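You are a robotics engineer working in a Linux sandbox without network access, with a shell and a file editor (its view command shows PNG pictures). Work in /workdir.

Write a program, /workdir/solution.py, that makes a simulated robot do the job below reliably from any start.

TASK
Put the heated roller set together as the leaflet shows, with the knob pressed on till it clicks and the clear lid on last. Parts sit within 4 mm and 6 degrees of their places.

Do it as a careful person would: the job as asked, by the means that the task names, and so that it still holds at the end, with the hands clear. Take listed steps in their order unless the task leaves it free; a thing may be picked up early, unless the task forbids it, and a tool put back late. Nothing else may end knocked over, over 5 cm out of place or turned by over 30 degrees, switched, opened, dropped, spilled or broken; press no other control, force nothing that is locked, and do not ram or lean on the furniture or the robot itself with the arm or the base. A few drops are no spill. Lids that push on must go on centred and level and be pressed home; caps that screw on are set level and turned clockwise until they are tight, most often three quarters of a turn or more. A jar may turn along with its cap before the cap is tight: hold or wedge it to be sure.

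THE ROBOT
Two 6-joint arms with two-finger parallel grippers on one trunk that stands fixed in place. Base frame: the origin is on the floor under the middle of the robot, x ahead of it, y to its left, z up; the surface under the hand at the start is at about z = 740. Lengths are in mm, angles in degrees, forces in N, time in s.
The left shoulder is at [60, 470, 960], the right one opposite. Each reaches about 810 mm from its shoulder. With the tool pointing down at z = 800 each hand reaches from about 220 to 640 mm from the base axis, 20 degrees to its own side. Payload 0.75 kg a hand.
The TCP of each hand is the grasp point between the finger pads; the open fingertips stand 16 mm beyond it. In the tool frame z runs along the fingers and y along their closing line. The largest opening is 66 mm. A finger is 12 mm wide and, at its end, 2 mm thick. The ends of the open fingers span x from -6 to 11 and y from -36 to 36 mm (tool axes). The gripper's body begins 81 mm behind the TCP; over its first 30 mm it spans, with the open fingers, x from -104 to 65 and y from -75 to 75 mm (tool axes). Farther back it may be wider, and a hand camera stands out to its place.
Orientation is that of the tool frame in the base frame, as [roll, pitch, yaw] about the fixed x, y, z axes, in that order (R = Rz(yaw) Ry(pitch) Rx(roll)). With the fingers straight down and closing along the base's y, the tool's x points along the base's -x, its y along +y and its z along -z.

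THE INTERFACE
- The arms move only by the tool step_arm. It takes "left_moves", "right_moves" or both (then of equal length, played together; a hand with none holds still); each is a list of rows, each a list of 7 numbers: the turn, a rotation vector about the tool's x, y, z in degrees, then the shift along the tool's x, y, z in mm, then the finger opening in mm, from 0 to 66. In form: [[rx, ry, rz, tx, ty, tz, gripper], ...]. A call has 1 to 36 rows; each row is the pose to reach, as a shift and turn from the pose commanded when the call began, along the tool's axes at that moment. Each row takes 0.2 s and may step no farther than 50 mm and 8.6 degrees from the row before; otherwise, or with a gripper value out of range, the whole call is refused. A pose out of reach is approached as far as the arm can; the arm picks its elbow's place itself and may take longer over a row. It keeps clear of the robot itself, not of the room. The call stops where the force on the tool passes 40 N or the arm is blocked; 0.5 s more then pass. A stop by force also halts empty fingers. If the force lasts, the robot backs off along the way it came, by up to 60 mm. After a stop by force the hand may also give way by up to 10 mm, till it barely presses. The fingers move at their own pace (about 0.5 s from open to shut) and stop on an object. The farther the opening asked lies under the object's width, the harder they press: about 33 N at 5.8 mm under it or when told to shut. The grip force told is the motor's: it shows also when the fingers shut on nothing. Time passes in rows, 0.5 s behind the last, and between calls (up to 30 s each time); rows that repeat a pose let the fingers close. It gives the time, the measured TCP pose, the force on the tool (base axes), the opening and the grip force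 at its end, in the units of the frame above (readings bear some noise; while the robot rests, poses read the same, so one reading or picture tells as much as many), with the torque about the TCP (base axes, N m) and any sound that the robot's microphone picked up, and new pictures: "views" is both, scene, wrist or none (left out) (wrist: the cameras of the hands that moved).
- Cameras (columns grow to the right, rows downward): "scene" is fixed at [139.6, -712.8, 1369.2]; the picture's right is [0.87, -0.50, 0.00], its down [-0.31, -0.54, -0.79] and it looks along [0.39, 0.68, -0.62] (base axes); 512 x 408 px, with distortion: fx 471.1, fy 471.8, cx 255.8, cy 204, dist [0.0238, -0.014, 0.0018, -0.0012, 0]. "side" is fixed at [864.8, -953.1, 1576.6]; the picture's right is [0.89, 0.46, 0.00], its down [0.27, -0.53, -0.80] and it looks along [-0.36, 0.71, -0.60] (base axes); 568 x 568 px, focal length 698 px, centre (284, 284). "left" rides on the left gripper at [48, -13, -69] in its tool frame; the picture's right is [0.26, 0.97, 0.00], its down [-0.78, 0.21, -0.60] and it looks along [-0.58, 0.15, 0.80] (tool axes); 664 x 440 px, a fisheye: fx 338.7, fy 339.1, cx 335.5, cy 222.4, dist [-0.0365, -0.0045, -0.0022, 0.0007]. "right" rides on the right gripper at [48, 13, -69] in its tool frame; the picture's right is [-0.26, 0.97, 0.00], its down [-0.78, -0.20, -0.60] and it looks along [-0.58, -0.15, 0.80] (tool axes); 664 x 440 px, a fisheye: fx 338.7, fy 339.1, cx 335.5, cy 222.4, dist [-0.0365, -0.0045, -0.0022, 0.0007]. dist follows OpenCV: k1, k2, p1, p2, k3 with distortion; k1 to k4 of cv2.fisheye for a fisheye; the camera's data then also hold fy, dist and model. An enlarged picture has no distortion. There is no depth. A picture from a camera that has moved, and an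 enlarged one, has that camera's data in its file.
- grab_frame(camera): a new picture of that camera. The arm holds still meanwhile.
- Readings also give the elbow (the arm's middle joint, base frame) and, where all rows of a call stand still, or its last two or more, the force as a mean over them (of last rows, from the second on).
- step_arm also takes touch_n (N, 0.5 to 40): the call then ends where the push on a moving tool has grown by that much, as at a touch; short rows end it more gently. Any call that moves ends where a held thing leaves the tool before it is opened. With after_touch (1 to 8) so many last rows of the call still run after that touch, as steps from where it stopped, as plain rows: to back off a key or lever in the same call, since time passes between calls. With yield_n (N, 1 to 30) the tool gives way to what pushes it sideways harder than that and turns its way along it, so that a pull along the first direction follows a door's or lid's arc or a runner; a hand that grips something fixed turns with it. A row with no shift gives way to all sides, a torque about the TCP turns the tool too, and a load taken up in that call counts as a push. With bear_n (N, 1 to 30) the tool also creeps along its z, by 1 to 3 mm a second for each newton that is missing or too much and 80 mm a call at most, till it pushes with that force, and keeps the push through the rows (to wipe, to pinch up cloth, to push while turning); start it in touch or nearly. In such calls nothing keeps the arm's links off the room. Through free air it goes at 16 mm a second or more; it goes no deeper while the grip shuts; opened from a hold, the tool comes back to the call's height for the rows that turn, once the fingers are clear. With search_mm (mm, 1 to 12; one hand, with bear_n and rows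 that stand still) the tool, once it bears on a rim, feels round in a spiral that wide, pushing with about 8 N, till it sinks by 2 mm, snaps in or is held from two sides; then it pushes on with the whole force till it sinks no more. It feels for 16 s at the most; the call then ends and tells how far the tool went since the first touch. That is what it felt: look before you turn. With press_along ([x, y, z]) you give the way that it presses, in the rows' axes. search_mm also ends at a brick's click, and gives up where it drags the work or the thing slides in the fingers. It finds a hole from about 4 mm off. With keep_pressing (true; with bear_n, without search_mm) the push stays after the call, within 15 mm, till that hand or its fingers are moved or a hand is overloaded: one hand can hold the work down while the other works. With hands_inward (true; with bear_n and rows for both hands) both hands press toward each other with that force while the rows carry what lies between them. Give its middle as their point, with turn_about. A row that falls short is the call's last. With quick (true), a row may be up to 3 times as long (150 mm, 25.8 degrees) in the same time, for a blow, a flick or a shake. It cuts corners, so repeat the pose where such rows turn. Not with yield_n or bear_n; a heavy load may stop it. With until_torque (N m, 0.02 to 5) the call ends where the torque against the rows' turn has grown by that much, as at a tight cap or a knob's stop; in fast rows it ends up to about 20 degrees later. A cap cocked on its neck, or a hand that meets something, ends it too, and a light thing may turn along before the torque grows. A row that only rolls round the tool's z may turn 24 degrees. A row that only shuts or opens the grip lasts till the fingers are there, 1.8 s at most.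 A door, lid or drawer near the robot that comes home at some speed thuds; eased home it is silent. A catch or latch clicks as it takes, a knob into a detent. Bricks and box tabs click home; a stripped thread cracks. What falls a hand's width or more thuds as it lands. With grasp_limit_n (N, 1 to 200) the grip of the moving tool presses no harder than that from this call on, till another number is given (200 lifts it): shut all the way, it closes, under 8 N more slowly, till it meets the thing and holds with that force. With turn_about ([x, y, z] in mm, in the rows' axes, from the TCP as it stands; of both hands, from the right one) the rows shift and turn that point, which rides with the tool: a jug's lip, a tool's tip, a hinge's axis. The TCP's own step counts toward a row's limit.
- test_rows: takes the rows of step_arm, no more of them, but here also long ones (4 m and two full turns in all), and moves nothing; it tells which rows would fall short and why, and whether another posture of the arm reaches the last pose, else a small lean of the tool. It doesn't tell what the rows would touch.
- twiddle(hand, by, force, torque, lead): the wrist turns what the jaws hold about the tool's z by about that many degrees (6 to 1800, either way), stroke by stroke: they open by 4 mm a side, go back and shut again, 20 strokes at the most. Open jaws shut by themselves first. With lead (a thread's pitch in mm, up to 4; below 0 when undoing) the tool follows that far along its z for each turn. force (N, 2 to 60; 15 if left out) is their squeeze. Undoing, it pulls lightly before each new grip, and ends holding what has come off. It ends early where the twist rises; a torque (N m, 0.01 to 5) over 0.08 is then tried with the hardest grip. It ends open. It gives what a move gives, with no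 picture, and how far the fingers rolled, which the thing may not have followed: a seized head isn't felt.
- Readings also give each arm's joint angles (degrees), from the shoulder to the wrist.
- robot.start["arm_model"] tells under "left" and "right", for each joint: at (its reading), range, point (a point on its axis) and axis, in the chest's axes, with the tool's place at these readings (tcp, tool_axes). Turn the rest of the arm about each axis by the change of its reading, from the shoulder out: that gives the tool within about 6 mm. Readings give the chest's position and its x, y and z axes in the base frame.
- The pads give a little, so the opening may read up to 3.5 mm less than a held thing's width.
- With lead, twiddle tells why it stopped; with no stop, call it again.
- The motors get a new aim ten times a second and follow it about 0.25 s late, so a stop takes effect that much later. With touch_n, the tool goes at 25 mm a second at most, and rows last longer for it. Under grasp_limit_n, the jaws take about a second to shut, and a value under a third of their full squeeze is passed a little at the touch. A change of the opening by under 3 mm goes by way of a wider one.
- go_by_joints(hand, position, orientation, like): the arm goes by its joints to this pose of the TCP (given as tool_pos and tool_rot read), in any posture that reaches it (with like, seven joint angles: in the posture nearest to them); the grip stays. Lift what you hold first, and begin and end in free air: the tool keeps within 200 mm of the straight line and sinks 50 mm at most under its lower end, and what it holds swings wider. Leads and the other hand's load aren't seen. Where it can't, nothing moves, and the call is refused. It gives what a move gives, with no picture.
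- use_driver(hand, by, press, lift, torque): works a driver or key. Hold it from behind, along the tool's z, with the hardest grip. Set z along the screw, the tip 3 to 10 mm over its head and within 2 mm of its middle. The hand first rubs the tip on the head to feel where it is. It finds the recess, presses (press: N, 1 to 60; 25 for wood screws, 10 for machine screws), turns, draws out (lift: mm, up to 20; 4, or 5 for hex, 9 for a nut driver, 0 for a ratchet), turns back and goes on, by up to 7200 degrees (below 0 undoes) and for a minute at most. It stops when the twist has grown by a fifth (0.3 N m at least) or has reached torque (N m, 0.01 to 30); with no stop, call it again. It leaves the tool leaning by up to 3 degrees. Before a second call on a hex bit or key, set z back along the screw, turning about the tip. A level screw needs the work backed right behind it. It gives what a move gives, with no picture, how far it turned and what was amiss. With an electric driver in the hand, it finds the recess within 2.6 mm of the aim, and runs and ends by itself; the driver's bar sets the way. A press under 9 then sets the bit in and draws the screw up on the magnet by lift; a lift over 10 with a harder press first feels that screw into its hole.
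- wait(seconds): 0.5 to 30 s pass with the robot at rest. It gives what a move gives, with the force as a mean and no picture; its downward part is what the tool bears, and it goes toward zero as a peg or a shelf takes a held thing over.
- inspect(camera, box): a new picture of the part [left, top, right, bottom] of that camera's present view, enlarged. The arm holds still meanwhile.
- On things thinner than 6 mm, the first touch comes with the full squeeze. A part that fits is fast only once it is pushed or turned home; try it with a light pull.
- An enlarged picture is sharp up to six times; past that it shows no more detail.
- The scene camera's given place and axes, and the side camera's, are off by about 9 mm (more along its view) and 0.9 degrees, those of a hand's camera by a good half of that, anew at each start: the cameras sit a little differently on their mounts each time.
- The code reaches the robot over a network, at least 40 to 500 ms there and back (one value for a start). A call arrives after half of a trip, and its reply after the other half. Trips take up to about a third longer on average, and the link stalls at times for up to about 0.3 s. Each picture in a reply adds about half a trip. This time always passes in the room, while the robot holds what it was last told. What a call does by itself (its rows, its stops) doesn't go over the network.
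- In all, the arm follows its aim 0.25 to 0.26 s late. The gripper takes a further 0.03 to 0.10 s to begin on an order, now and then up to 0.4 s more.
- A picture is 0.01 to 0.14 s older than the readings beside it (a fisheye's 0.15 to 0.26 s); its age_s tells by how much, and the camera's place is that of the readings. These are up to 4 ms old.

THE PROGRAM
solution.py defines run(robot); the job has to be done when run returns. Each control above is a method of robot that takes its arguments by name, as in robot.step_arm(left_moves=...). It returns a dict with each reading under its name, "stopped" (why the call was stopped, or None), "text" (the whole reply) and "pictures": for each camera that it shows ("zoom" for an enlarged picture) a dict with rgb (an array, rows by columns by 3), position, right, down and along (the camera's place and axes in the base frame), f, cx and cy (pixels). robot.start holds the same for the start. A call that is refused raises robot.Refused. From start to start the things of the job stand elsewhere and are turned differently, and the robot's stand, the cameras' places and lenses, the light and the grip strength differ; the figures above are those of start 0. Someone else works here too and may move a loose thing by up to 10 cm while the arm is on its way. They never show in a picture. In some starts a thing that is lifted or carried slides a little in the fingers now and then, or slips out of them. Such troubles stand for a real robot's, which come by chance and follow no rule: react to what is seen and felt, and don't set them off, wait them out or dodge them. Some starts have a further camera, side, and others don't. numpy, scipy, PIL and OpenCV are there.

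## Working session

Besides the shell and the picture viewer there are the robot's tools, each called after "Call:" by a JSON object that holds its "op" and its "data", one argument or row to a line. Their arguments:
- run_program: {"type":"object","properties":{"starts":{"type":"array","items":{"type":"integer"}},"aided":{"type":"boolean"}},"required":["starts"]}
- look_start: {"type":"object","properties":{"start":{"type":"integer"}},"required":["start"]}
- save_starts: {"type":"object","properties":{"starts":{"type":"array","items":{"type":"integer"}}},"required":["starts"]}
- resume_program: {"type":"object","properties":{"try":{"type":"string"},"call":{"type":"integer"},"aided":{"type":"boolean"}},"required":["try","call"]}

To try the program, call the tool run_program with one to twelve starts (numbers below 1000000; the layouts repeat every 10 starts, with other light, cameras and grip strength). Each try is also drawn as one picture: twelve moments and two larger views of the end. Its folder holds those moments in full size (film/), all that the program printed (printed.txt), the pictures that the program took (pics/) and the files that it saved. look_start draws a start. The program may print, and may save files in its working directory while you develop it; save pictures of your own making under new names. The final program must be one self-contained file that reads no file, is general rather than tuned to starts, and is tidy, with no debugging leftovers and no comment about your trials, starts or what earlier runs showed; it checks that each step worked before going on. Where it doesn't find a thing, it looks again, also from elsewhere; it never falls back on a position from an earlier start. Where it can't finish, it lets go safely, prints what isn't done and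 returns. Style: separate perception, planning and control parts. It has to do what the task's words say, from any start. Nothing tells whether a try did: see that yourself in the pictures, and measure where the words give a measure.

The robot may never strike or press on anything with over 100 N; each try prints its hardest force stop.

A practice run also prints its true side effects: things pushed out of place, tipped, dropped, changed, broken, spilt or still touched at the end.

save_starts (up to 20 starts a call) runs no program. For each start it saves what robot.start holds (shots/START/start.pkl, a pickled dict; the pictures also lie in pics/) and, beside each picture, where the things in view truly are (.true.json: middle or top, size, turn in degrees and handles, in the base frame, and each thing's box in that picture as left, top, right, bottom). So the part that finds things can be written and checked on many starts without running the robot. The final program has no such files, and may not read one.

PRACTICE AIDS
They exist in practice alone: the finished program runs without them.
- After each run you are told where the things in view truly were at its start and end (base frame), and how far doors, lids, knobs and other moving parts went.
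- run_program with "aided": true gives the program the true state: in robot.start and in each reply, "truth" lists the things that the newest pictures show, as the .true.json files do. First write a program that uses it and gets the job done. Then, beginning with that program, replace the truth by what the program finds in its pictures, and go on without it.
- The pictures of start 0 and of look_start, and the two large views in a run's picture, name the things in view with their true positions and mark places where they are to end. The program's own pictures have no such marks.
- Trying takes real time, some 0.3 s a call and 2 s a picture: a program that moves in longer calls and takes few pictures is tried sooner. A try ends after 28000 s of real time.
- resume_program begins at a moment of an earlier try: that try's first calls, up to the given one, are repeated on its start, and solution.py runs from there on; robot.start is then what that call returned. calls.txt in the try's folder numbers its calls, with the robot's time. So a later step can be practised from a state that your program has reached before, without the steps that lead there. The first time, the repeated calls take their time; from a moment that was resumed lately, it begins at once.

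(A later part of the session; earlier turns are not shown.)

```bash
cd /workdir; ls; wc -l src/*; cat build.py; cat src/00_head.py src/10_geometry.py src/20_robot.py
```

```text
build.py
dev
pics
runs
shots
solution.py
src
start0
   17 src/00_head.py
  186 src/10_geometry.py
  113 src/20_robot.py
  139 src/30_things.py
  215 src/40_vision.py
  315 src/50_scene.py
  228 src/60_planning.py
  172 src/70_control.py
  382 src/80_job.py
 1767 total
import glob,sys
parts=sorted(glob.glob('/workdir/src/[0-9]*.py'))
s=''.join(open(p).read() for p in parts).rstrip()+'\n'
open('/workdir/dev/sol.py','w').write(s)
if len(sys.argv)>1:
    if sys.argv[1]=='final': open('/workdir/solution.py','w').write(''.join(l for l in s.splitlines(True) if not l.rstrip().endswith('#D')))
    else: open('/workdir/solution.py','w').write(s+'\n\n'+open(sys.argv[1]).read())
"""Puts the heated roller set together: rollers, clip rack, clips, knob and, last, the lid.

Lengths are in mm and angles in degrees. Poses are 4 x 4 matrices in the robot's base frame.
"""
import collections
import contextlib
import copy
import functools
import itertools

import cv2
import numpy as np
from scipy.optimize import least_squares
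from scipy.spatial import ConvexHull
from scipy.spatial.transform import Rotation


# ======================================================================================
# Geometry
# ======================================================================================

EX, EY, EZ = np.eye(3)


def rot(axis, degrees):
    """The rotation about an axis by an angle, or by each of several."""
    turn = np.asarray(degrees, float)[..., None] * np.asarray(axis, float)
    return Rotation.from_rotvec(turn.reshape(-1, 3), degrees=True).as_matrix().reshape(turn.shape[:-1] + (3, 3))


def rotvec(R):
    """The rotation vector of R, in degrees."""
    R = R[..., :3, :3]
    return Rotation.from_matrix(R.reshape(-1, 3, 3)).as_rotvec(degrees=True).reshape(R.shape[:-1])


def norm(v):
    return np.linalg.norm(v, axis=-1)


def unit(v):
    return v / np.maximum(norm(v), 1e-9)[..., None]


def angle(a, b):
    return np.degrees(np.arccos(np.clip((unit(a) * unit(b)).sum(-1), -1, 1)))


def heading(v):
    return np.degrees(np.arctan2(v[..., 1], v[..., 0]))


def pose(p=(0, 0, 0), R=np.eye(3)):
    T = np.zeros(np.broadcast_shapes(np.shape(p)[:-1], R.shape[:-2]) + (4, 4))
    T[..., :3, :3], T[..., :3, 3], T[..., 3, 3] = R, p, 1
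    return T


def spin(axis, degrees):
    return pose(R=rot(axis, degrees))


def inv(T):
    R = T[..., :3, :3].swapaxes(-1, -2)
    return pose(-(R @ T[..., :3, 3:])[..., 0], R)


def apply(T, points):
    return np.asarray(points, float) @ T[:3, :3].T + T[:3, 3]


def shifted(T, by):
    return pose(T[..., :3, 3] + by, T[..., :3, :3])


def nudged(T, x):
    """T shifted by x[:3] and turned about its own origin by x[3:] degrees, in the outer axes."""
    return pose(T[..., :3, 3] + x[..., :3], rot(x[..., 3:], 1.0) @ T[..., :3, :3])


def offset(A, B):
    """The shift and turn that take pose A to pose B, in the outer axes."""
    turn = rotvec(B[..., :3, :3] @ A[..., :3, :3].swapaxes(-1, -2))
    return np.concatenate([B[..., :3, 3] - A[..., :3, 3], turn], -1)


def turn_between(a, b):
    return rot(unit(np.cross(a, b)), angle(a, b))


def unspun(T, like):
    """T, turned about its own z until it is as near to another pose as it gets."""
    return pose(T[:3, 3], turn_between(like[:3, 2], T[:3, 2]) @ like[:3, :3])


def ramp(x, low, high):
    return np.clip((x - low) / (high - low), 0, 1)


def box(x, y, z):
    return np.array(list(itertools.product(x, y, z)), float)


def disc(radius, z, centre=(0, 0), sides=24):
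    a = np.linspace(0, 2 * np.pi, sides, endpoint=False)
    return np.c_[centre[0] + radius * np.cos(a), centre[1] + radius * np.sin(a), np.full(sides, float(z))]


def lathe(profile, centre=(0, 0), sides=24):
    return np.concatenate([disc(r, z, centre, sides) for r, z in profile])


def prism(profile, y):
    return np.array([(x, v, z) for x, z in profile for v in y], float)


def mirrored(pieces):
    return [piece * (s, 1, 1) for piece in pieces for s in (1, -1)]


def loop(corners, step):
    """Points along a closed polygon, and its direction at each."""
    points, along = [], []
    for a, b in zip(corners, np.roll(corners, -1, 0)):
        n = max(1, round(norm(b - a) / step))
        points += [a + (b - a) * (i + 0.5) / n for i in range(n)]
        along += [unit(b - a)] * n
    return np.array(points), np.array(along)


def rectangle(x, y, z):
    return box(x, y, [z])[[0, 2, 3, 1]]


class Drawing:
    """Closed lines on a surface; each runs anticlockwise round its colour, as seen from above."""

    def __init__(self, polygons, colour, step):
        self.edge, self.along = map(np.concatenate, zip(*[loop(corners, step) for corners in polygons]))
        self.colour = colour

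    def edges_from(self, eye):
        out = unit(np.cross(self.along, eye - self.edge))
        return self.edge, self.along, out, np.ones(len(out), bool)


class Shape:
    """A rigid body made of convex pieces, with points sampled along its edges."""

    def __init__(self, pieces, colour=None, step=2.0):
        self.pieces, self.colour = [np.asarray(p, float) for p in pieces], colour
        self.corners = np.concatenate(self.pieces)
        planes, samples, owner = [], [], []
        for k, piece in enumerate(self.pieces):
            hull = ConvexHull(piece)
            planes.append(np.unique(hull.equations.round(5), axis=0))
            for f, neighbours in enumerate(hull.neighbors):
                for corner, g in enumerate(neighbours):
                    na, nb = hull.equations[[f, g], :3]
                    if g < f or na @ nb > 0.9999:
                        continue
                    a, b = piece[np.delete(hull.simplices[f], corner)]
                    n = max(1, round(np.linalg.norm(b - a) / step))
                    samples += [(a + (b - a) * (i + 0.5) / n, unit(b - a), na, nb) for i in range(n)]
                    owner += [k] * n
        self.planes = np.concatenate(planes)
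        self.first = np.cumsum([0] + [len(p) for p in planes[:-1]])
        samples = np.array(samples)
        depth = self._depths(samples[:, 0])
        depth[np.arange(len(owner)), owner] = np.inf
        self.edge, self.along, self.face_a, self.face_b = samples[depth.min(1) > 0.05].transpose(1, 0, 2)

    def _depths(self, points):
        return np.maximum.reduceat(points @ self.planes[:, :3].T + self.planes[:, 3], self.first, axis=1)

    def distance(self, points):
        """A lower bound of each point's distance from the body; negative inside."""
        return self._depths(points).min(1)

    def hides(self, eye, points, margin=0.0, short=0.4):
        """Whether the body, grown by the margin, lies between the eye and each point."""
        ray = points - eye
        reach = np.linalg.norm(ray, axis=1)
        rate = (ray / reach[:, None]) @ self.planes[:, :3].T
        rate[np.abs(rate) < 1e-9] = 1e-9
        t = -(self.planes[:, :3] @ eye + self.planes[:, 3] - margin) / rate
        enter = np.maximum.reduceat(np.where(rate < 0, t, -np.inf), self.first, axis=1)
        leave = np.minimum.reduceat(np.where(rate > 0, t, np.inf), self.first, axis=1)
        return ((enter < leave) & (leave > 0) & (enter < reach[:, None] - short)).any(1)

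    def edges_from(self, eye):
        """Visible edge points, their tangents and outward directions, and which are on the outline."""
        sight = eye - self.edge
        front_a, front_b = (self.face_a * sight).sum(1) > 0, (self.face_b * sight).sum(1) > 0
        contour = front_a != front_b
        take = contour | front_a & front_b & ((self.face_a * self.face_b).sum(1) < 0.6)
        take[take] = ~self.hides(eye, self.edge[take], margin=-0.05)
        points, along = self.edge[take], self.along[take]
        out = unit(np.cross(along, sight[take]))
        out *= np.where((out * (self.face_a + self.face_b)[take]).sum(1) < 0, -1, 1)[:, None]
        return points, along, out, contour[take] & ~self.hides(eye, points + 0.3 * out, short=-1e3)


# ======================================================================================
# What is known of the robot
# ======================================================================================

SIDE_SIGN = {"left": 1, "right": -1}
UPPER_ARM, FOREARM, HAND = np.array([59.55, 0.0, 300.0]), 300.0, 199.9
WRIST_TO_TOOL = rot(EY, 90)
JOINT_LOW = np.array([-100, -90, 19, -120, 14, -170])
JOINT_HIGH = np.array([100, 67.5, 165, 120, 121, 170])
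FULL_OPENING = 66.0
TABLE_HEIGHT = 740.0


def shoulder(side):
    return np.array([60.0, 470.0 * SIDE_SIGN[side], 960.0])


def forward(side, q):
    """The tool's pose at these joint angles."""
    m = -SIDE_SIGN[side]
    R = rot(EZ, m * q[..., 0]) @ rot(EY, q[..., 1])
    p = shoulder(side) + R @ UPPER_ARM
    R = R @ rot(EY, q[..., 2] - 90)
    p = p + FOREARM * R[..., 0]
    R = R @ rot(EX, m * q[..., 3]) @ rot(EY, q[..., 4]) @ rot(EX, m * q[..., 5])
    return pose(p + HAND * R[..., 0], R @ WRIST_TO_TOOL)


def inverse(side, T):
    """The joint angles for a tool pose, elbow up; out of reach, the elbow comes out straight."""
    m = -SIDE_SIGN[side]
    wrist = T[..., :3, 3] - HAND * T[..., :3, 2] - shoulder(side)
    upper, crank = norm(UPPER_ARM), angle(UPPER_ARM, EZ)
    bend = np.arccos(np.clip((norm(wrist) ** 2 - upper ** 2 - FOREARM ** 2) / (2 * upper * FOREARM), -1, 1))
    lift = angle(wrist, EZ) - crank - np.degrees(np.arctan2(FOREARM * np.sin(bend), upper + FOREARM * np.cos(bend)))
    waist, elbow = heading(wrist), np.degrees(bend) + crank
    W = rot(EY, 90 - lift - elbow) @ rot(EZ, -waist) @ T[..., :3, :3] @ WRIST_TO_TOOL.T
    twist = np.degrees(np.arctan2(W[..., 1, 0], -W[..., 2, 0]))
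    roll = np.degrees(np.arctan2(W[..., 0, 1], W[..., 0, 2]))
    return np.stack([m * waist, lift, elbow, m * twist, angle(W[..., 0], EX), m * roll], -1)


def jacobian(side, q, tool=np.eye(4)):
    """Shift and turn of a frame on the tool for one degree of each joint; 6 x 6."""
    return offset(forward(side, q) @ tool, forward(side, q + 0.01 * np.eye(6)) @ tool).T / 0.01


def joint_room(q):
    """How far the joints are from the ends of their useful ranges; negative beyond them."""
    return np.minimum(q - JOINT_LOW, JOINT_HIGH - q).min(-1)


def hand_turn(bearing, lean=0.0, roll=0.0):
    """The tool pointing down, leaning out toward a bearing, its camera on the near side but for the roll."""
    return rot(EZ, bearing) @ rot(EY, 180 - np.asarray(lean, float)) @ rot(EZ, roll)


class ArmModel:
    """An arm's kinematics with its errors: joint offsets, the camera's mount and the seat of the shoulder."""

    SPREAD = np.array([1, 1, 1, 2, 2, 4] + [4, 4, 4, 0.6, 0.6, 0.6] + [1.5, 1.5, 1.5, 0.6, 0.6, 0.01])

    def __init__(self, side, errors=np.zeros(18)):
        self.side = side
        self.correct(errors)

    def correct(self, errors):
        s, origin = SIDE_SIGN[self.side], pose(shoulder(self.side))
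        along, right = unit(np.array([-0.577, 0.1518 * s, 0.8025])), unit(np.array([0.2544 * s, 0.9671, 0]))
        mount = pose((48.2, -12.8 * s, -69.3), np.stack([right, np.cross(along, right), along], 1))
        self.errors, self.mount, self.seat = errors, nudged(mount, errors[6:12]), nudged(origin, errors[12:]) @ inv(origin)

    def tool(self, q):
        """Where the tool truly is when the motors read q."""
        return self.seat @ forward(self.side, q + self.errors[:6])

    def camera(self, q):
        return self.tool(q) @ self.mount

    def joints(self, T):
        """What the motors read when the tool truly is at T."""
        return inverse(self.side, inv(self.seat) @ T) - self.errors[:6]


def section(z, x, y):
    return box(x, y, [z])


FINGER_SECTIONS = [section(16.5, (-2.5, 8.5), (0, 2)), section(0, (-7, 10.5), (0, 7)),
                   section(-40, (-24, 20), (3, 27)), section(-50, (-28, 28), (4, 27)),
                   section(-74, (-22, 22), (5, 27))]
FINGER = Shape([np.r_[a, b] for a, b in zip(FINGER_SECTIONS, FINGER_SECTIONS[1:])], step=3)
PALM = Shape([box((-21, 21), (-76, 76), (-100, -73)), box((-40, 35), (-45, 45), (-140, -85)),
              box((-43, 43), (-43, 43), (-230, -130)), box((-116, -58), (-26, 26), (-140, -94)),
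              box((-60, -38), (-20, 20), (-150, -110))], step=12)
CAMERA_HOUSING = {side: Shape([box((39, 67), (-13 * s - 13, -13 * s + 13), (-92, -66)),
                               box((20, 55), (-13 * s - 8, -13 * s + 8), (-105, -80))], step=7)
                  for side, s in SIDE_SIGN.items()}
PLATFORM = Shape([box((-300, 172), (-750, 750), (770, 835))], step=500)


def finger_poses(opening):
    """Each finger's frame in the tool's; the second is a mirror image of the first."""
    return [pose((0, s * opening / 2, 0), np.diag([1.0, s, 1.0])) for s in (1, -1)]


def hand_points(side, opening):
    """Points along the edges of the hand, in the tool frame."""
    finger = np.r_[FINGER.corners, FINGER.edge[::2]]
    return np.concatenate([apply(T, finger) for T in finger_poses(opening)]
                          + [points for shape in (PALM, CAMERA_HOUSING[side]) for points in (shape.corners, shape.edge)])
```

```bash
cd /workdir; cat src/30_things.py
```

```text
# ======================================================================================
# What is known of the roller set
# ======================================================================================

class Kind:
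    """A kind of part. Its frame lies in its middle, with z up as the part sits in the heater.

    Twins are the turns that leave it looking the same, rests the ways it can lie, and grips the tool's
    poses in its frame, each with a cost. The entry is how far it slides down into its place. It may be
    let go there as high as its slack, or at one of its slants, and drops home by its weight.
    """

    def __init__(self, name, colour, shape, twins, rests, grips, grip_width, entry,
                 slack=2.8, slants=(), release_room=7.0, features=None):
        self.name, self.colour, self.shape, self.features = name, colour, shape, features or [shape]
        self.twins, self.rests = twins, [rot(EZ, yaw) @ R for R, yaws in rests for yaw in yaws]
        self.uprights = [R for R in self.rests if R[2, 2] > 0.9]
        self.slack, self.slants, self.release_opening = slack, [(np.eye(4), 0.0), *slants], grip_width + release_room
        body = np.concatenate([hand_points(side, grip_width) for side in SIDE_SIGN])
        body = body[body[:, 2] < -30]
        self.grips, self.grip_cost = map(np.array, zip(*[grip for grip in grips if shape.distance(apply(grip[0], body)).min() > 3]))
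        self.grip_width, self.entry = grip_width, entry
        self.width, self.length, self.height = np.ptp(shape.corners, axis=0)
        self.radius, self.round = norm(shape.corners).max(), len(twins) > 2

    def standing_on(self, point, R=np.eye(3)):
        """The part's pose when turned by R, with its middle over the point and its lowest spot level with it."""
        return pose(point - EZ * (self.shape.corners @ R[2]).min(), R)

    def foot(self, T):
        """The frame under the part's middle, level with its lowest spot."""
        return shifted(T, EZ * (self.shape.corners @ T[2, :3]).min())

    def misfit(self, T, place):
        """How far a pose is from a place: across, in height and in turn."""
        turns = [angle(T[:3, 2], twin[:3, 2]) if self.round else norm(offset(T, twin)[3:]) for twin in place @ self.twins]
        return np.array([norm(T[:2, 3] - place[:2, 3]), abs(T[2, 3] - place[2, 3]), min(turns)])


def centred(pieces):
    top = max(piece[:, 2].max() for piece in pieces)
    return [piece - EZ * top / 2 for piece in pieces]


def grips(holds, leans):
    """Grips that close along x and lean toward y; a hold is (y, z, how far out on the pads it lies, cost)."""
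    return [(pose((0, y, z), hand_turn(90, lean, roll)) @ pose((-2, 0, -out)), cost + min(lean / 70, 1) ** 2 + roll / 400)
            for y, z, out, cost in holds for lean in leans for roll in (0, 180)]


UPRIGHT, ON_SIDE, ON_HEAD = rot(EX, [0, 90, 180])
HALF_TURNS, ALL_ROUND = spin(EZ, [0, 180]), spin(EZ, np.arange(0, 360, 15))
LEANS = (0, 12, 22, 30, 38, 45, 51, 57, 63, 69)
RACK_PLATE = 5.6


def roller(name, colour, radius):
    flanges = [lathe([(radius - 1, 31 * s), (radius, 30 * s), (radius, 26.8 * s)], sides=32) for s in (1, -1)]
    body, bore = (lathe([(r, -z), (r, z)], sides=32) for r, z in ((radius - 1.3, 26.8), (0.45 * radius, 31.1)))
    return Kind(name, colour, Shape(flanges + [body, bore], colour, step=2.5), np.r_[ALL_ROUND, ALL_ROUND @ pose(R=ON_HEAD)],
                [(UPRIGHT, [0]), (ON_SIDE, range(0, 180, 30))],
                grips([(0, 17, 3, 0), (0, 22, 6, 0.3), (0, 22, 11, 0.9)], LEANS) + grips([(0, 0, 5, 0), (0, 0, 10, 0.5)], [90]),
                grip_width=1.9 * radius, entry=50, slack=13)


def clip():
    outer = [(3.1, 0), (8.8, 0), (13.2, 6), (14.7, 13), (13, 20.3), (7.6, 26.5), (0, 26.5)]
    inner = [(3.1, 3), (7.5, 3), (11, 7.5), (12, 13), (10.5, 18.5), (6, 23.2), (0, 23.2)]
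    quads = [outer[k:k + 2] + inner[k:k + 2] for k in range(6)] + [[(7.6, 26.5), (9.4, 37.6), (6.8, 37.6), (4.1, 26.5)]]
    shape = Shape(centred(mirrored([prism(quad, (-9, 9)) for quad in quads])), "amber")
    return Kind("clip", "amber", shape, HALF_TURNS, [(UPRIGHT, range(0, 180, 30)), (ON_SIDE, range(0, 360, 30))],
                grips([(0, 18, 8, 0), (-4, 18, 8, 0.4), (-6, 18, 9, 0.9)], LEANS + (90,)), grip_width=18.8, entry=20.5)


def rack():
    plate = box((-20.3, 20.3), (-45.8, 45.8), (0, RACK_PLATE))
    rail = prism([(s * x, z) for x, z in ((2.1, RACK_PLATE), (2.1, 22), (0.9, 26)) for s in (1, -1)], (-44, 44))
    fins = [np.r_[box((-12, 12), (y - 0.8, y + 0.8), (RACK_PLATE, 11)), box((-12, 12), [y], [18])] for y in range(-44, 45, 22)]
    return Kind("rack", "grey", Shape(centred([plate, rail] + fins), step=3), HALF_TURNS, [(UPRIGHT, range(0, 180, 15))],
                grips([(-11, 7.5, 9, 0), (-33, 7.5, 9, 1.5)], LEANS[:8]), grip_width=4.2, entry=7.5)


def knob():
    shape = Shape(centred([lathe([(12.85, 0), (12.85, 17.8), (12.2, 18.8)], sides=32)]))
    return Kind("knob", "slate", shape, ALL_ROUND, [(UPRIGHT, [0]), (ON_SIDE, range(0, 360, 30))],
                grips([(0, 3, 9, 0), (0, 4, 12, 0.6)], LEANS) + grips([(0, 0, 9, 0.5)], [90]) + grips([(0, -4, 11, 1)], (125, 135)),
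                grip_width=25.7, entry=11, slack=6)


def lid():
    shell, handle = centred([box((-83, 83), (-123, 123), (0, 82)),
                             prism([(-7, 82), (7, 82), (7, 101), (4, 104), (-4, 104), (-7, 101)], (-35, 35))])
    rims = Drawing([rectangle((-82, 82), (-122, 122), z) for z in (-51, 29)], "bright line", step=8)
    near_edge = pose(shell.min(0) * (1, 0, 1))
    return Kind("lid", "clear", Shape([shell, handle], step=20), HALF_TURNS, [(UPRIGHT, range(0, 180, 15))],
                grips([(y, 43.5, 8, (y / 16) ** 2) for y in (0, -10, -20, -27)], LEANS), grip_width=14, entry=70,
                slants=[(near_edge @ spin(EY, -tilt) @ inv(near_edge), 2.5 + tilt / 2) for tilt in (2, 4, 6, 8)], release_room=26,
                features=[rims, Shape([handle], step=4)])


LARGE, MEDIUM, SMALL = (roller("large roller", "purple", 18.9), roller("medium roller", "teal", 15.8),
                        roller("small roller", "pink", 12.6))
CLIP, RACK, KNOB, LID = clip(), rack(), knob(), lid()

# The heater's frame: origin on the deck, x away from the dial, y along the rows of posts.
MAT_LEVEL, TABLE_LEVEL, BODY_LEVEL, POST_HEIGHT = -45.0, -53.0, -9.0, 50.0
POSTS = {LARGE: [(53.0, 87.0 - 58 * k) for k in range(4)],
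         MEDIUM: [(0.0, 90.0 - 53 * k) for k in range(3)],
         SMALL: [(-50.0, 90.0 - 53 * k) for k in range(3)]}
RING_RADIUS = {LARGE: 18.0, MEDIUM: 15.0, SMALL: 12.0}
RINGS = [Drawing([disc(RING_RADIUS[kind] + s * 2.9, 0, post, 36)[::s] for post in posts for s in (1, -1)],
                 kind.colour, step=9) for kind, posts in POSTS.items()]
WELL, SHAFT, DECK = np.array([-21.5, -78.9]), np.array([-103.8, -77.2]), np.array([2.7, 0.0])
HEATER_BODY = Shape([box((-128, 90), (-130, 130), (MAT_LEVEL, BODY_LEVEL)), box((-75.4, 81.2), (-118.8, 118.8), (BODY_LEVEL, 0))], step=50)
DECK_EDGE = Shape([box((-75.4, 81.2), (-118.8, 118.8), (BODY_LEVEL, -0.9))], step=7)
HEATER_PIECES = (HEATER_BODY.pieces + [box((-72, 29.5), (-103.5, -54.5), (0, 7)), lathe([(3.5, BODY_LEVEL), (3.5, 2)], SHAFT)]
                 + [lathe([(0.4 * RING_RADIUS[kind], z) for z in (0, POST_HEIGHT)], post) for kind in POSTS for post in POSTS[kind]])

# The parts' places, in the order of the leaflet.
PLACES = [(kind, kind.standing_on(np.array([*point, level]), R)) for kind, points, level, R in
          [(kind, posts, 0, UPRIGHT) for kind, posts in POSTS.items()]
          + [(RACK, [WELL], 0, rot(EZ, 90)), (CLIP, [WELL + (x, 0) for x in (33, 11, -11, -33)], RACK_PLATE, rot(EZ, 90)),
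             (KNOB, [SHAFT], BODY_LEVEL, UPRIGHT), (LID, [DECK], BODY_LEVEL, UPRIGHT)] for point in points]

# The bench, in the frame that the heater has at first, and the leaflet in the frame of its foot.
MAT, MAT_BORDER, TABLE = np.array([[-228, 102], [-391, 391]]), 6.5, np.array([[-277, 420], [-605, 545]])
BASKET = box((108, 340), (-620, -425), (TABLE_LEVEL, TABLE_LEVEL + 110))
WALL = box((-800, 800), (560, 700), (TABLE_LEVEL, 700))
LEAFLET_WIDTH, LEAFLET_SLOPE, LEAFLET_DEPTH = 420.0, 1.85, 145.0


def within(area, points, margin=0.0):
    return ((points[..., :2] > area[:, 0] + margin) & (points[..., :2] < area[:, 1] - margin)).all(-1)


def ground_level(points):
    return np.where(within(MAT, points), MAT_LEVEL, TABLE_LEVEL)
```

```bash
cd /workdir; cat src/40_vision.py
```

```text
# ======================================================================================
# Perception: pictures, and fitting known shapes to them
# ======================================================================================

def blurred(image, sigma):
    return cv2.GaussianBlur(np.asarray(image, np.float32), (0, 0), sigma)


def evened(rgb):
    """The colours over the brightness round about, so that edges in light and shade compare."""
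    rgb = blurred(rgb, 0.6)
    return rgb / (blurred(rgb.mean(-1), 6) + 20)[..., None]


class Picture:
    """A hand camera's picture, placed in the base frame through its arm's model."""

    LENS_RADIUS = 340

    def __init__(self, data, model, joints, opening):
        self.rgb, self.model, self.joints, self.opening = np.asarray(data["rgb"]), model, joints, opening
        self.focal = np.array([data["f"], data.get("fy", data["f"])], float)
        self.centre = np.array([data["cx"], data["cy"]], float)
        self.fisheye = np.r_[1, data["dist"]] if data.get("model") == "fisheye" else None
        if self.fisheye is None:
            self.rgb = cv2.resize(self.rgb, None, fx=0.5, fy=0.5, interpolation=cv2.INTER_AREA)
            self.focal, self.centre = self.focal / 2, (self.centre - 0.5) / 2
        self.evened, self.screens = evened(self.rgb), []
        self.place()

    def place(self):
        self.pose = self.model.camera(self.joints)
        self.eye, self.tool = self.pose[:3, 3], self.model.tool(self.joints)

    def project(self, points):
        local = (points - self.eye) @ self.pose[:3, :3]
        if self.fisheye is None:
            return local[..., :2] / np.maximum(local[..., 2:], 1e-3) * self.focal + self.centre
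        across = np.maximum(np.hypot(local[..., 0], local[..., 1]), 1e-9)
        theta = np.arctan2(across, local[..., 2])
        bent = theta * np.polyval(self.fisheye[::-1], np.minimum(theta, 1.3) ** 2)
        return local[..., :2] * (bent / across)[..., None] * self.focal + self.centre

    def rays(self, pixels):
        u = (pixels - self.centre) / self.focal
        if self.fisheye is not None:
            theta = bent = np.maximum(norm(u), 1e-9)
            for _ in range(6):
                theta = bent / np.polyval(self.fisheye[::-1], theta ** 2)
            u = u * (np.tan(theta) / bent)[..., None]
        return unit(np.concatenate([u, np.ones_like(u[..., :1])], -1)) @ self.pose[:3, :3].T

    def sample(self, image, points):
        """The image's values where the points appear."""
        pixels = self.project(points).reshape(-1, 2)
        count, width = len(pixels), 256
        grid = np.resize(np.clip(pixels, -9, 9999), (count // width + 1, width, 2)).astype(np.float32)
        values = cv2.remap(image, grid, None, cv2.INTER_LINEAR).reshape((-1,) + image.shape[2:])
        return values[:count].reshape(points.shape[:-1] + image.shape[2:])

    def behind(self, parts):
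        """The same picture, with what these parts hide left out of account."""
        picture = copy.copy(self)
        picture.screens = list(parts)
        return picture

    def shows(self, points):
        """Whether each point lies within the picture and isn't behind a finger or a screening part."""
        pixels = self.project(points)
        inside = (pixels > 1).all(1) & (pixels < np.array(self.rgb.shape[1::-1]) - 2).all(1)
        if self.fisheye is not None:
            inside &= norm(pixels - self.centre) < self.LENS_RADIUS
        for finger in finger_poses(self.opening):
            back = inv(self.tool @ finger)
            inside[inside] = ~FINGER.hides(apply(back, self.eye), apply(back, points[inside]), 1.0)
        sights = unit(points - self.eye)
        for part in self.screens:
            back, near = inv(part.pose), inside & (norm(np.cross(sights, part.middle - self.eye)) < part.kind.radius)
            inside[near] = ~part.kind.shape.hides(apply(back, self.eye), apply(back, points[near]), short=2.0)
        return inside

    def clear(self):
        """1 where the picture shows the room, 0 where the fingers or the lens's rim are."""
        rows, columns = self.rgb.shape[:2]
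        pixels = np.stack(np.meshgrid(np.arange(1.5, columns, 4), np.arange(1.5, rows, 4)), -1)
        shown = self.shows(self.eye + 200 * self.rays(pixels.reshape(-1, 2))).reshape(pixels.shape[:2])
        return cv2.resize(shown.astype(np.float32), (columns, rows), interpolation=cv2.INTER_NEAREST)


TINTS = {"purple": (0.85, -1.35, 0.5), "teal": (-1.1, 1.1, 0), "pink": (1, -0.8, -0.2), "amber": (0.6, 0.2, -0.8)}
CONTRAST = np.array([[0.17, 0.17, 0.17], [1.0, -1.0, 0.0], [0.0, -0.8, 0.8]])


def edge_response(profile, colour, outline):
    """How well each place along profiles across an edge looks like that edge."""
    if colour == "bright line":
        bright = profile.mean(-1)
        return bright[:, 3:-3] - (bright[:, :-6] + bright[:, 6:]) / 2 - np.abs(bright[:, :-6] - bright[:, 6:]) / 4
    change = (profile[:, 1:-5] + profile[:, 2:-4] - profile[:, 4:-2] - profile[:, 5:-1]) / 2
    contrast = norm(change @ CONTRAST.T)
    return np.where(outline[:, None], change @ TINTS[colour], contrast / 2) if colour in TINTS else contrast


def find_edges(picture, feature, T, reach):
    """Looks across each of a feature's edges, up to the reach, for the edge in the picture.

    Gives the points, the directions looked along, how far along them the edges lie, how clear they are,
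    how finely they are seen, and which are on the outline.
    """
    points, along, out, outline = feature.edges_from(apply(inv(T), picture.eye))
    points, along, out = apply(T, points), along @ T[:3, :3].T, out @ T[:3, :3].T
    seen = picture.shows(np.r_[points - reach / 2 * out, points + reach / 2 * out]).reshape(2, -1).all(0)
    points, along, out, outline = points[seen], along[seen], out[seen], outline[seen]
    pixel = norm(points - picture.eye) / picture.focal[0]
    step = np.maximum(0.7 * pixel, reach / 10)
    half = int(np.ceil(reach / step.min(initial=reach))) + 1
    shifts = step[:, None] * np.arange(-half - 3, half + 4)
    lines = points[:, None] + shifts[..., None] * out[:, None]
    beside = 1.2 * step[:, None, None] * along[:, None]
    profile = picture.sample(picture.evened, np.stack([lines - beside, lines, lines + beside])).mean(0)
    response, shifts = edge_response(profile, feature.colour, outline), shifts[:, 3:-3]
    before, peak, after = response[:, :-2], response[:, 1:-1], response[:, 2:]
    found = shifts[:, 1:-1] + step[:, None] * (before - after) / np.minimum(2 * (before - 2 * peak + after), -1e-9)
    peak = peak * (peak >= np.maximum(before, after)) * (np.abs(found) < reach)
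    best = np.arange(len(points)), (np.sqrt(np.maximum(peak, 0)) / (1 + (found / reach) ** 2)).argmax(1)
    strength = ramp(peak[best], 0.02, 0.07)
    return points, out, np.where(strength > 0, found[best], 0), strength, np.maximum(0.6 * pixel, 0.25), outline


def fit_pose(features, T, pictures, reaches, spread=(30, 30, 30, 30, 30, 30), prior=None):
    """Moves the pose until the features' edges lie on the pictures'; also gives the share of outline that does.

    The spread, in the outer axes, is how far the pose may well lie from the prior.
    """
    prior = T if prior is None else prior
    stiffness = np.diag(1 / np.array(spread, float) ** 2) if np.ndim(spread) == 1 else np.linalg.inv(spread)
    share = 0.0
    for reach in reaches:
        found = [find_edges(picture, feature, T, reach) for picture in pictures for feature in features]
        points, out, miss, strength, blur, outline = map(np.concatenate, zip(*found))
        if outline.sum() < 10:
            return T, 0.0
        J, trust = np.c_[out, np.radians(np.cross(points - T[:3, 3], out))], np.where(outline, 0.25, 0.08) * strength
        x, pull = np.zeros(6), offset(T, prior)
        for slack in reach / np.array([1, 2, 4, 6, 6]):
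            weight = trust / (blur ** 2 + slack ** 2) / (1 + (miss - J @ x) ** 2 / (blur ** 2 + slack ** 2) / 2) ** 2
            x = np.linalg.solve((J.T * weight) @ J + stiffness, J.T @ (weight * miss) + stiffness @ pull)
        T, share = nudged(T, x), float(np.mean((strength * (np.abs(miss - J @ x) < 2.5 * blur))[outline]))
    return T, share


def level_grid(frame, xs, ys, z=0.0):
    """Points of a level grid in a frame; rows run along x."""
    X, Y = np.meshgrid(xs, ys, indexing="ij")
    return apply(frame, np.stack([X, Y, np.full_like(X, z)], -1))


def find_heater(picture, guess, shift, turn):
    """The heater's pose as this picture alone has it, from its rings; None if they aren't seen."""
    cell, half = 2.0, np.array([135.0, 135.0])
    xs, ys = (np.arange(-h - shift, h + shift, cell) for h in half)
    grid = level_grid(guess, xs, ys)
    tints = picture.sample(picture.evened, grid) @ np.transpose([TINTS[rings.colour] for rings in RINGS])
    view = (np.clip(tints, -0.1, 0.5) * picture.sample(picture.clear, grid)[..., None]).astype(np.float32)
    plane = level_grid(np.eye(4), *(np.arange(-h, h, cell) for h in half))
    best = (-np.inf,)
    for yaw, scale in itertools.product(np.arange(-turn, turn + 1, 3), (0.91, 0.955, 1, 1.045, 1.09)):
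        local, layers = plane @ rot(EZ, yaw) / scale, []
        for kind, posts in POSTS.items():
            off = np.min([norm(local[..., :2] - post) for post in posts], 0) - RING_RADIUS[kind]
            ring, round_it = np.abs(off) < 3, (off > 4) & (off < 9)
            layers.append(ring / ring.sum() - round_it / round_it.sum())
        score = cv2.matchTemplate(view, np.stack(layers, -1).astype(np.float32), cv2.TM_CCORR)
        best = max(best, (score.max(), yaw, scale, np.unravel_index(score.argmax(), score.shape)))
    _, yaw, scale, at = best
    T = guess @ pose((*(np.array(at) * cell - shift), 0), rot(EZ, yaw))
    T = shifted(T, (T[:3, 3] - picture.eye) * (1 / scale - 1))
    T, share = fit_pose(RINGS, T, [picture], (4, 4, 3, 2, 1.5, 1.5))
    return T if share > 0.4 else None


def refit_heater(picture, heater):
    """The heater's pose as one picture has it, if it is about where it was and enough of it shows; else None."""
    T, share = fit_pose(RINGS + [DECK_EDGE], heater, [picture], (6, 4, 3, 2, 1.5, 1.5), (2, 2, 0.7, 0.2, 0.2, 0.7))
    return T if share > 0.45 else None


def sighting_error(model, joints, heater, seen):
    """How far the heater, as the camera has seen it, lies from its pose; in units of the noise."""
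    return offset(heater, model.camera(joints) @ seen) / np.array([0.4, 0.4, 0.4, 0.1, 0.1, 0.07])


def calibrate(sightings, models, heater):
    """Fits the arms' errors and the heater's place to sightings (side, joints, heater in camera)."""
    def unpack(x):
        return pose(x[:3], rot(EZ, x[3])), dict(zip(models, x[4:].reshape(len(models), -1)))

    def residuals(x):
        T, errors = unpack(x)
        rows = [errors[side] / ArmModel.SPREAD for side in models] + [[(x[2] + TABLE_LEVEL - TABLE_HEIGHT) / 3]]
        for side in models:
            mine = [s[1:] for s in sightings if s[0] == side]
            if mine:
                joints, seen = map(np.array, zip(*mine))
                rows.append(sighting_error(ArmModel(side, errors[side]), joints, T, seen).ravel())
        return np.concatenate(rows)

    start = np.concatenate([heater[:3, 3], [heading(heater[:3, 0])]] + [m.errors for m in models.values()])
    heater, errors = unpack(least_squares(residuals, start, loss="soft_l1", f_scale=2.0).x)
    for side, model in models.items():
        model.correct(errors[side])
    return heater
```

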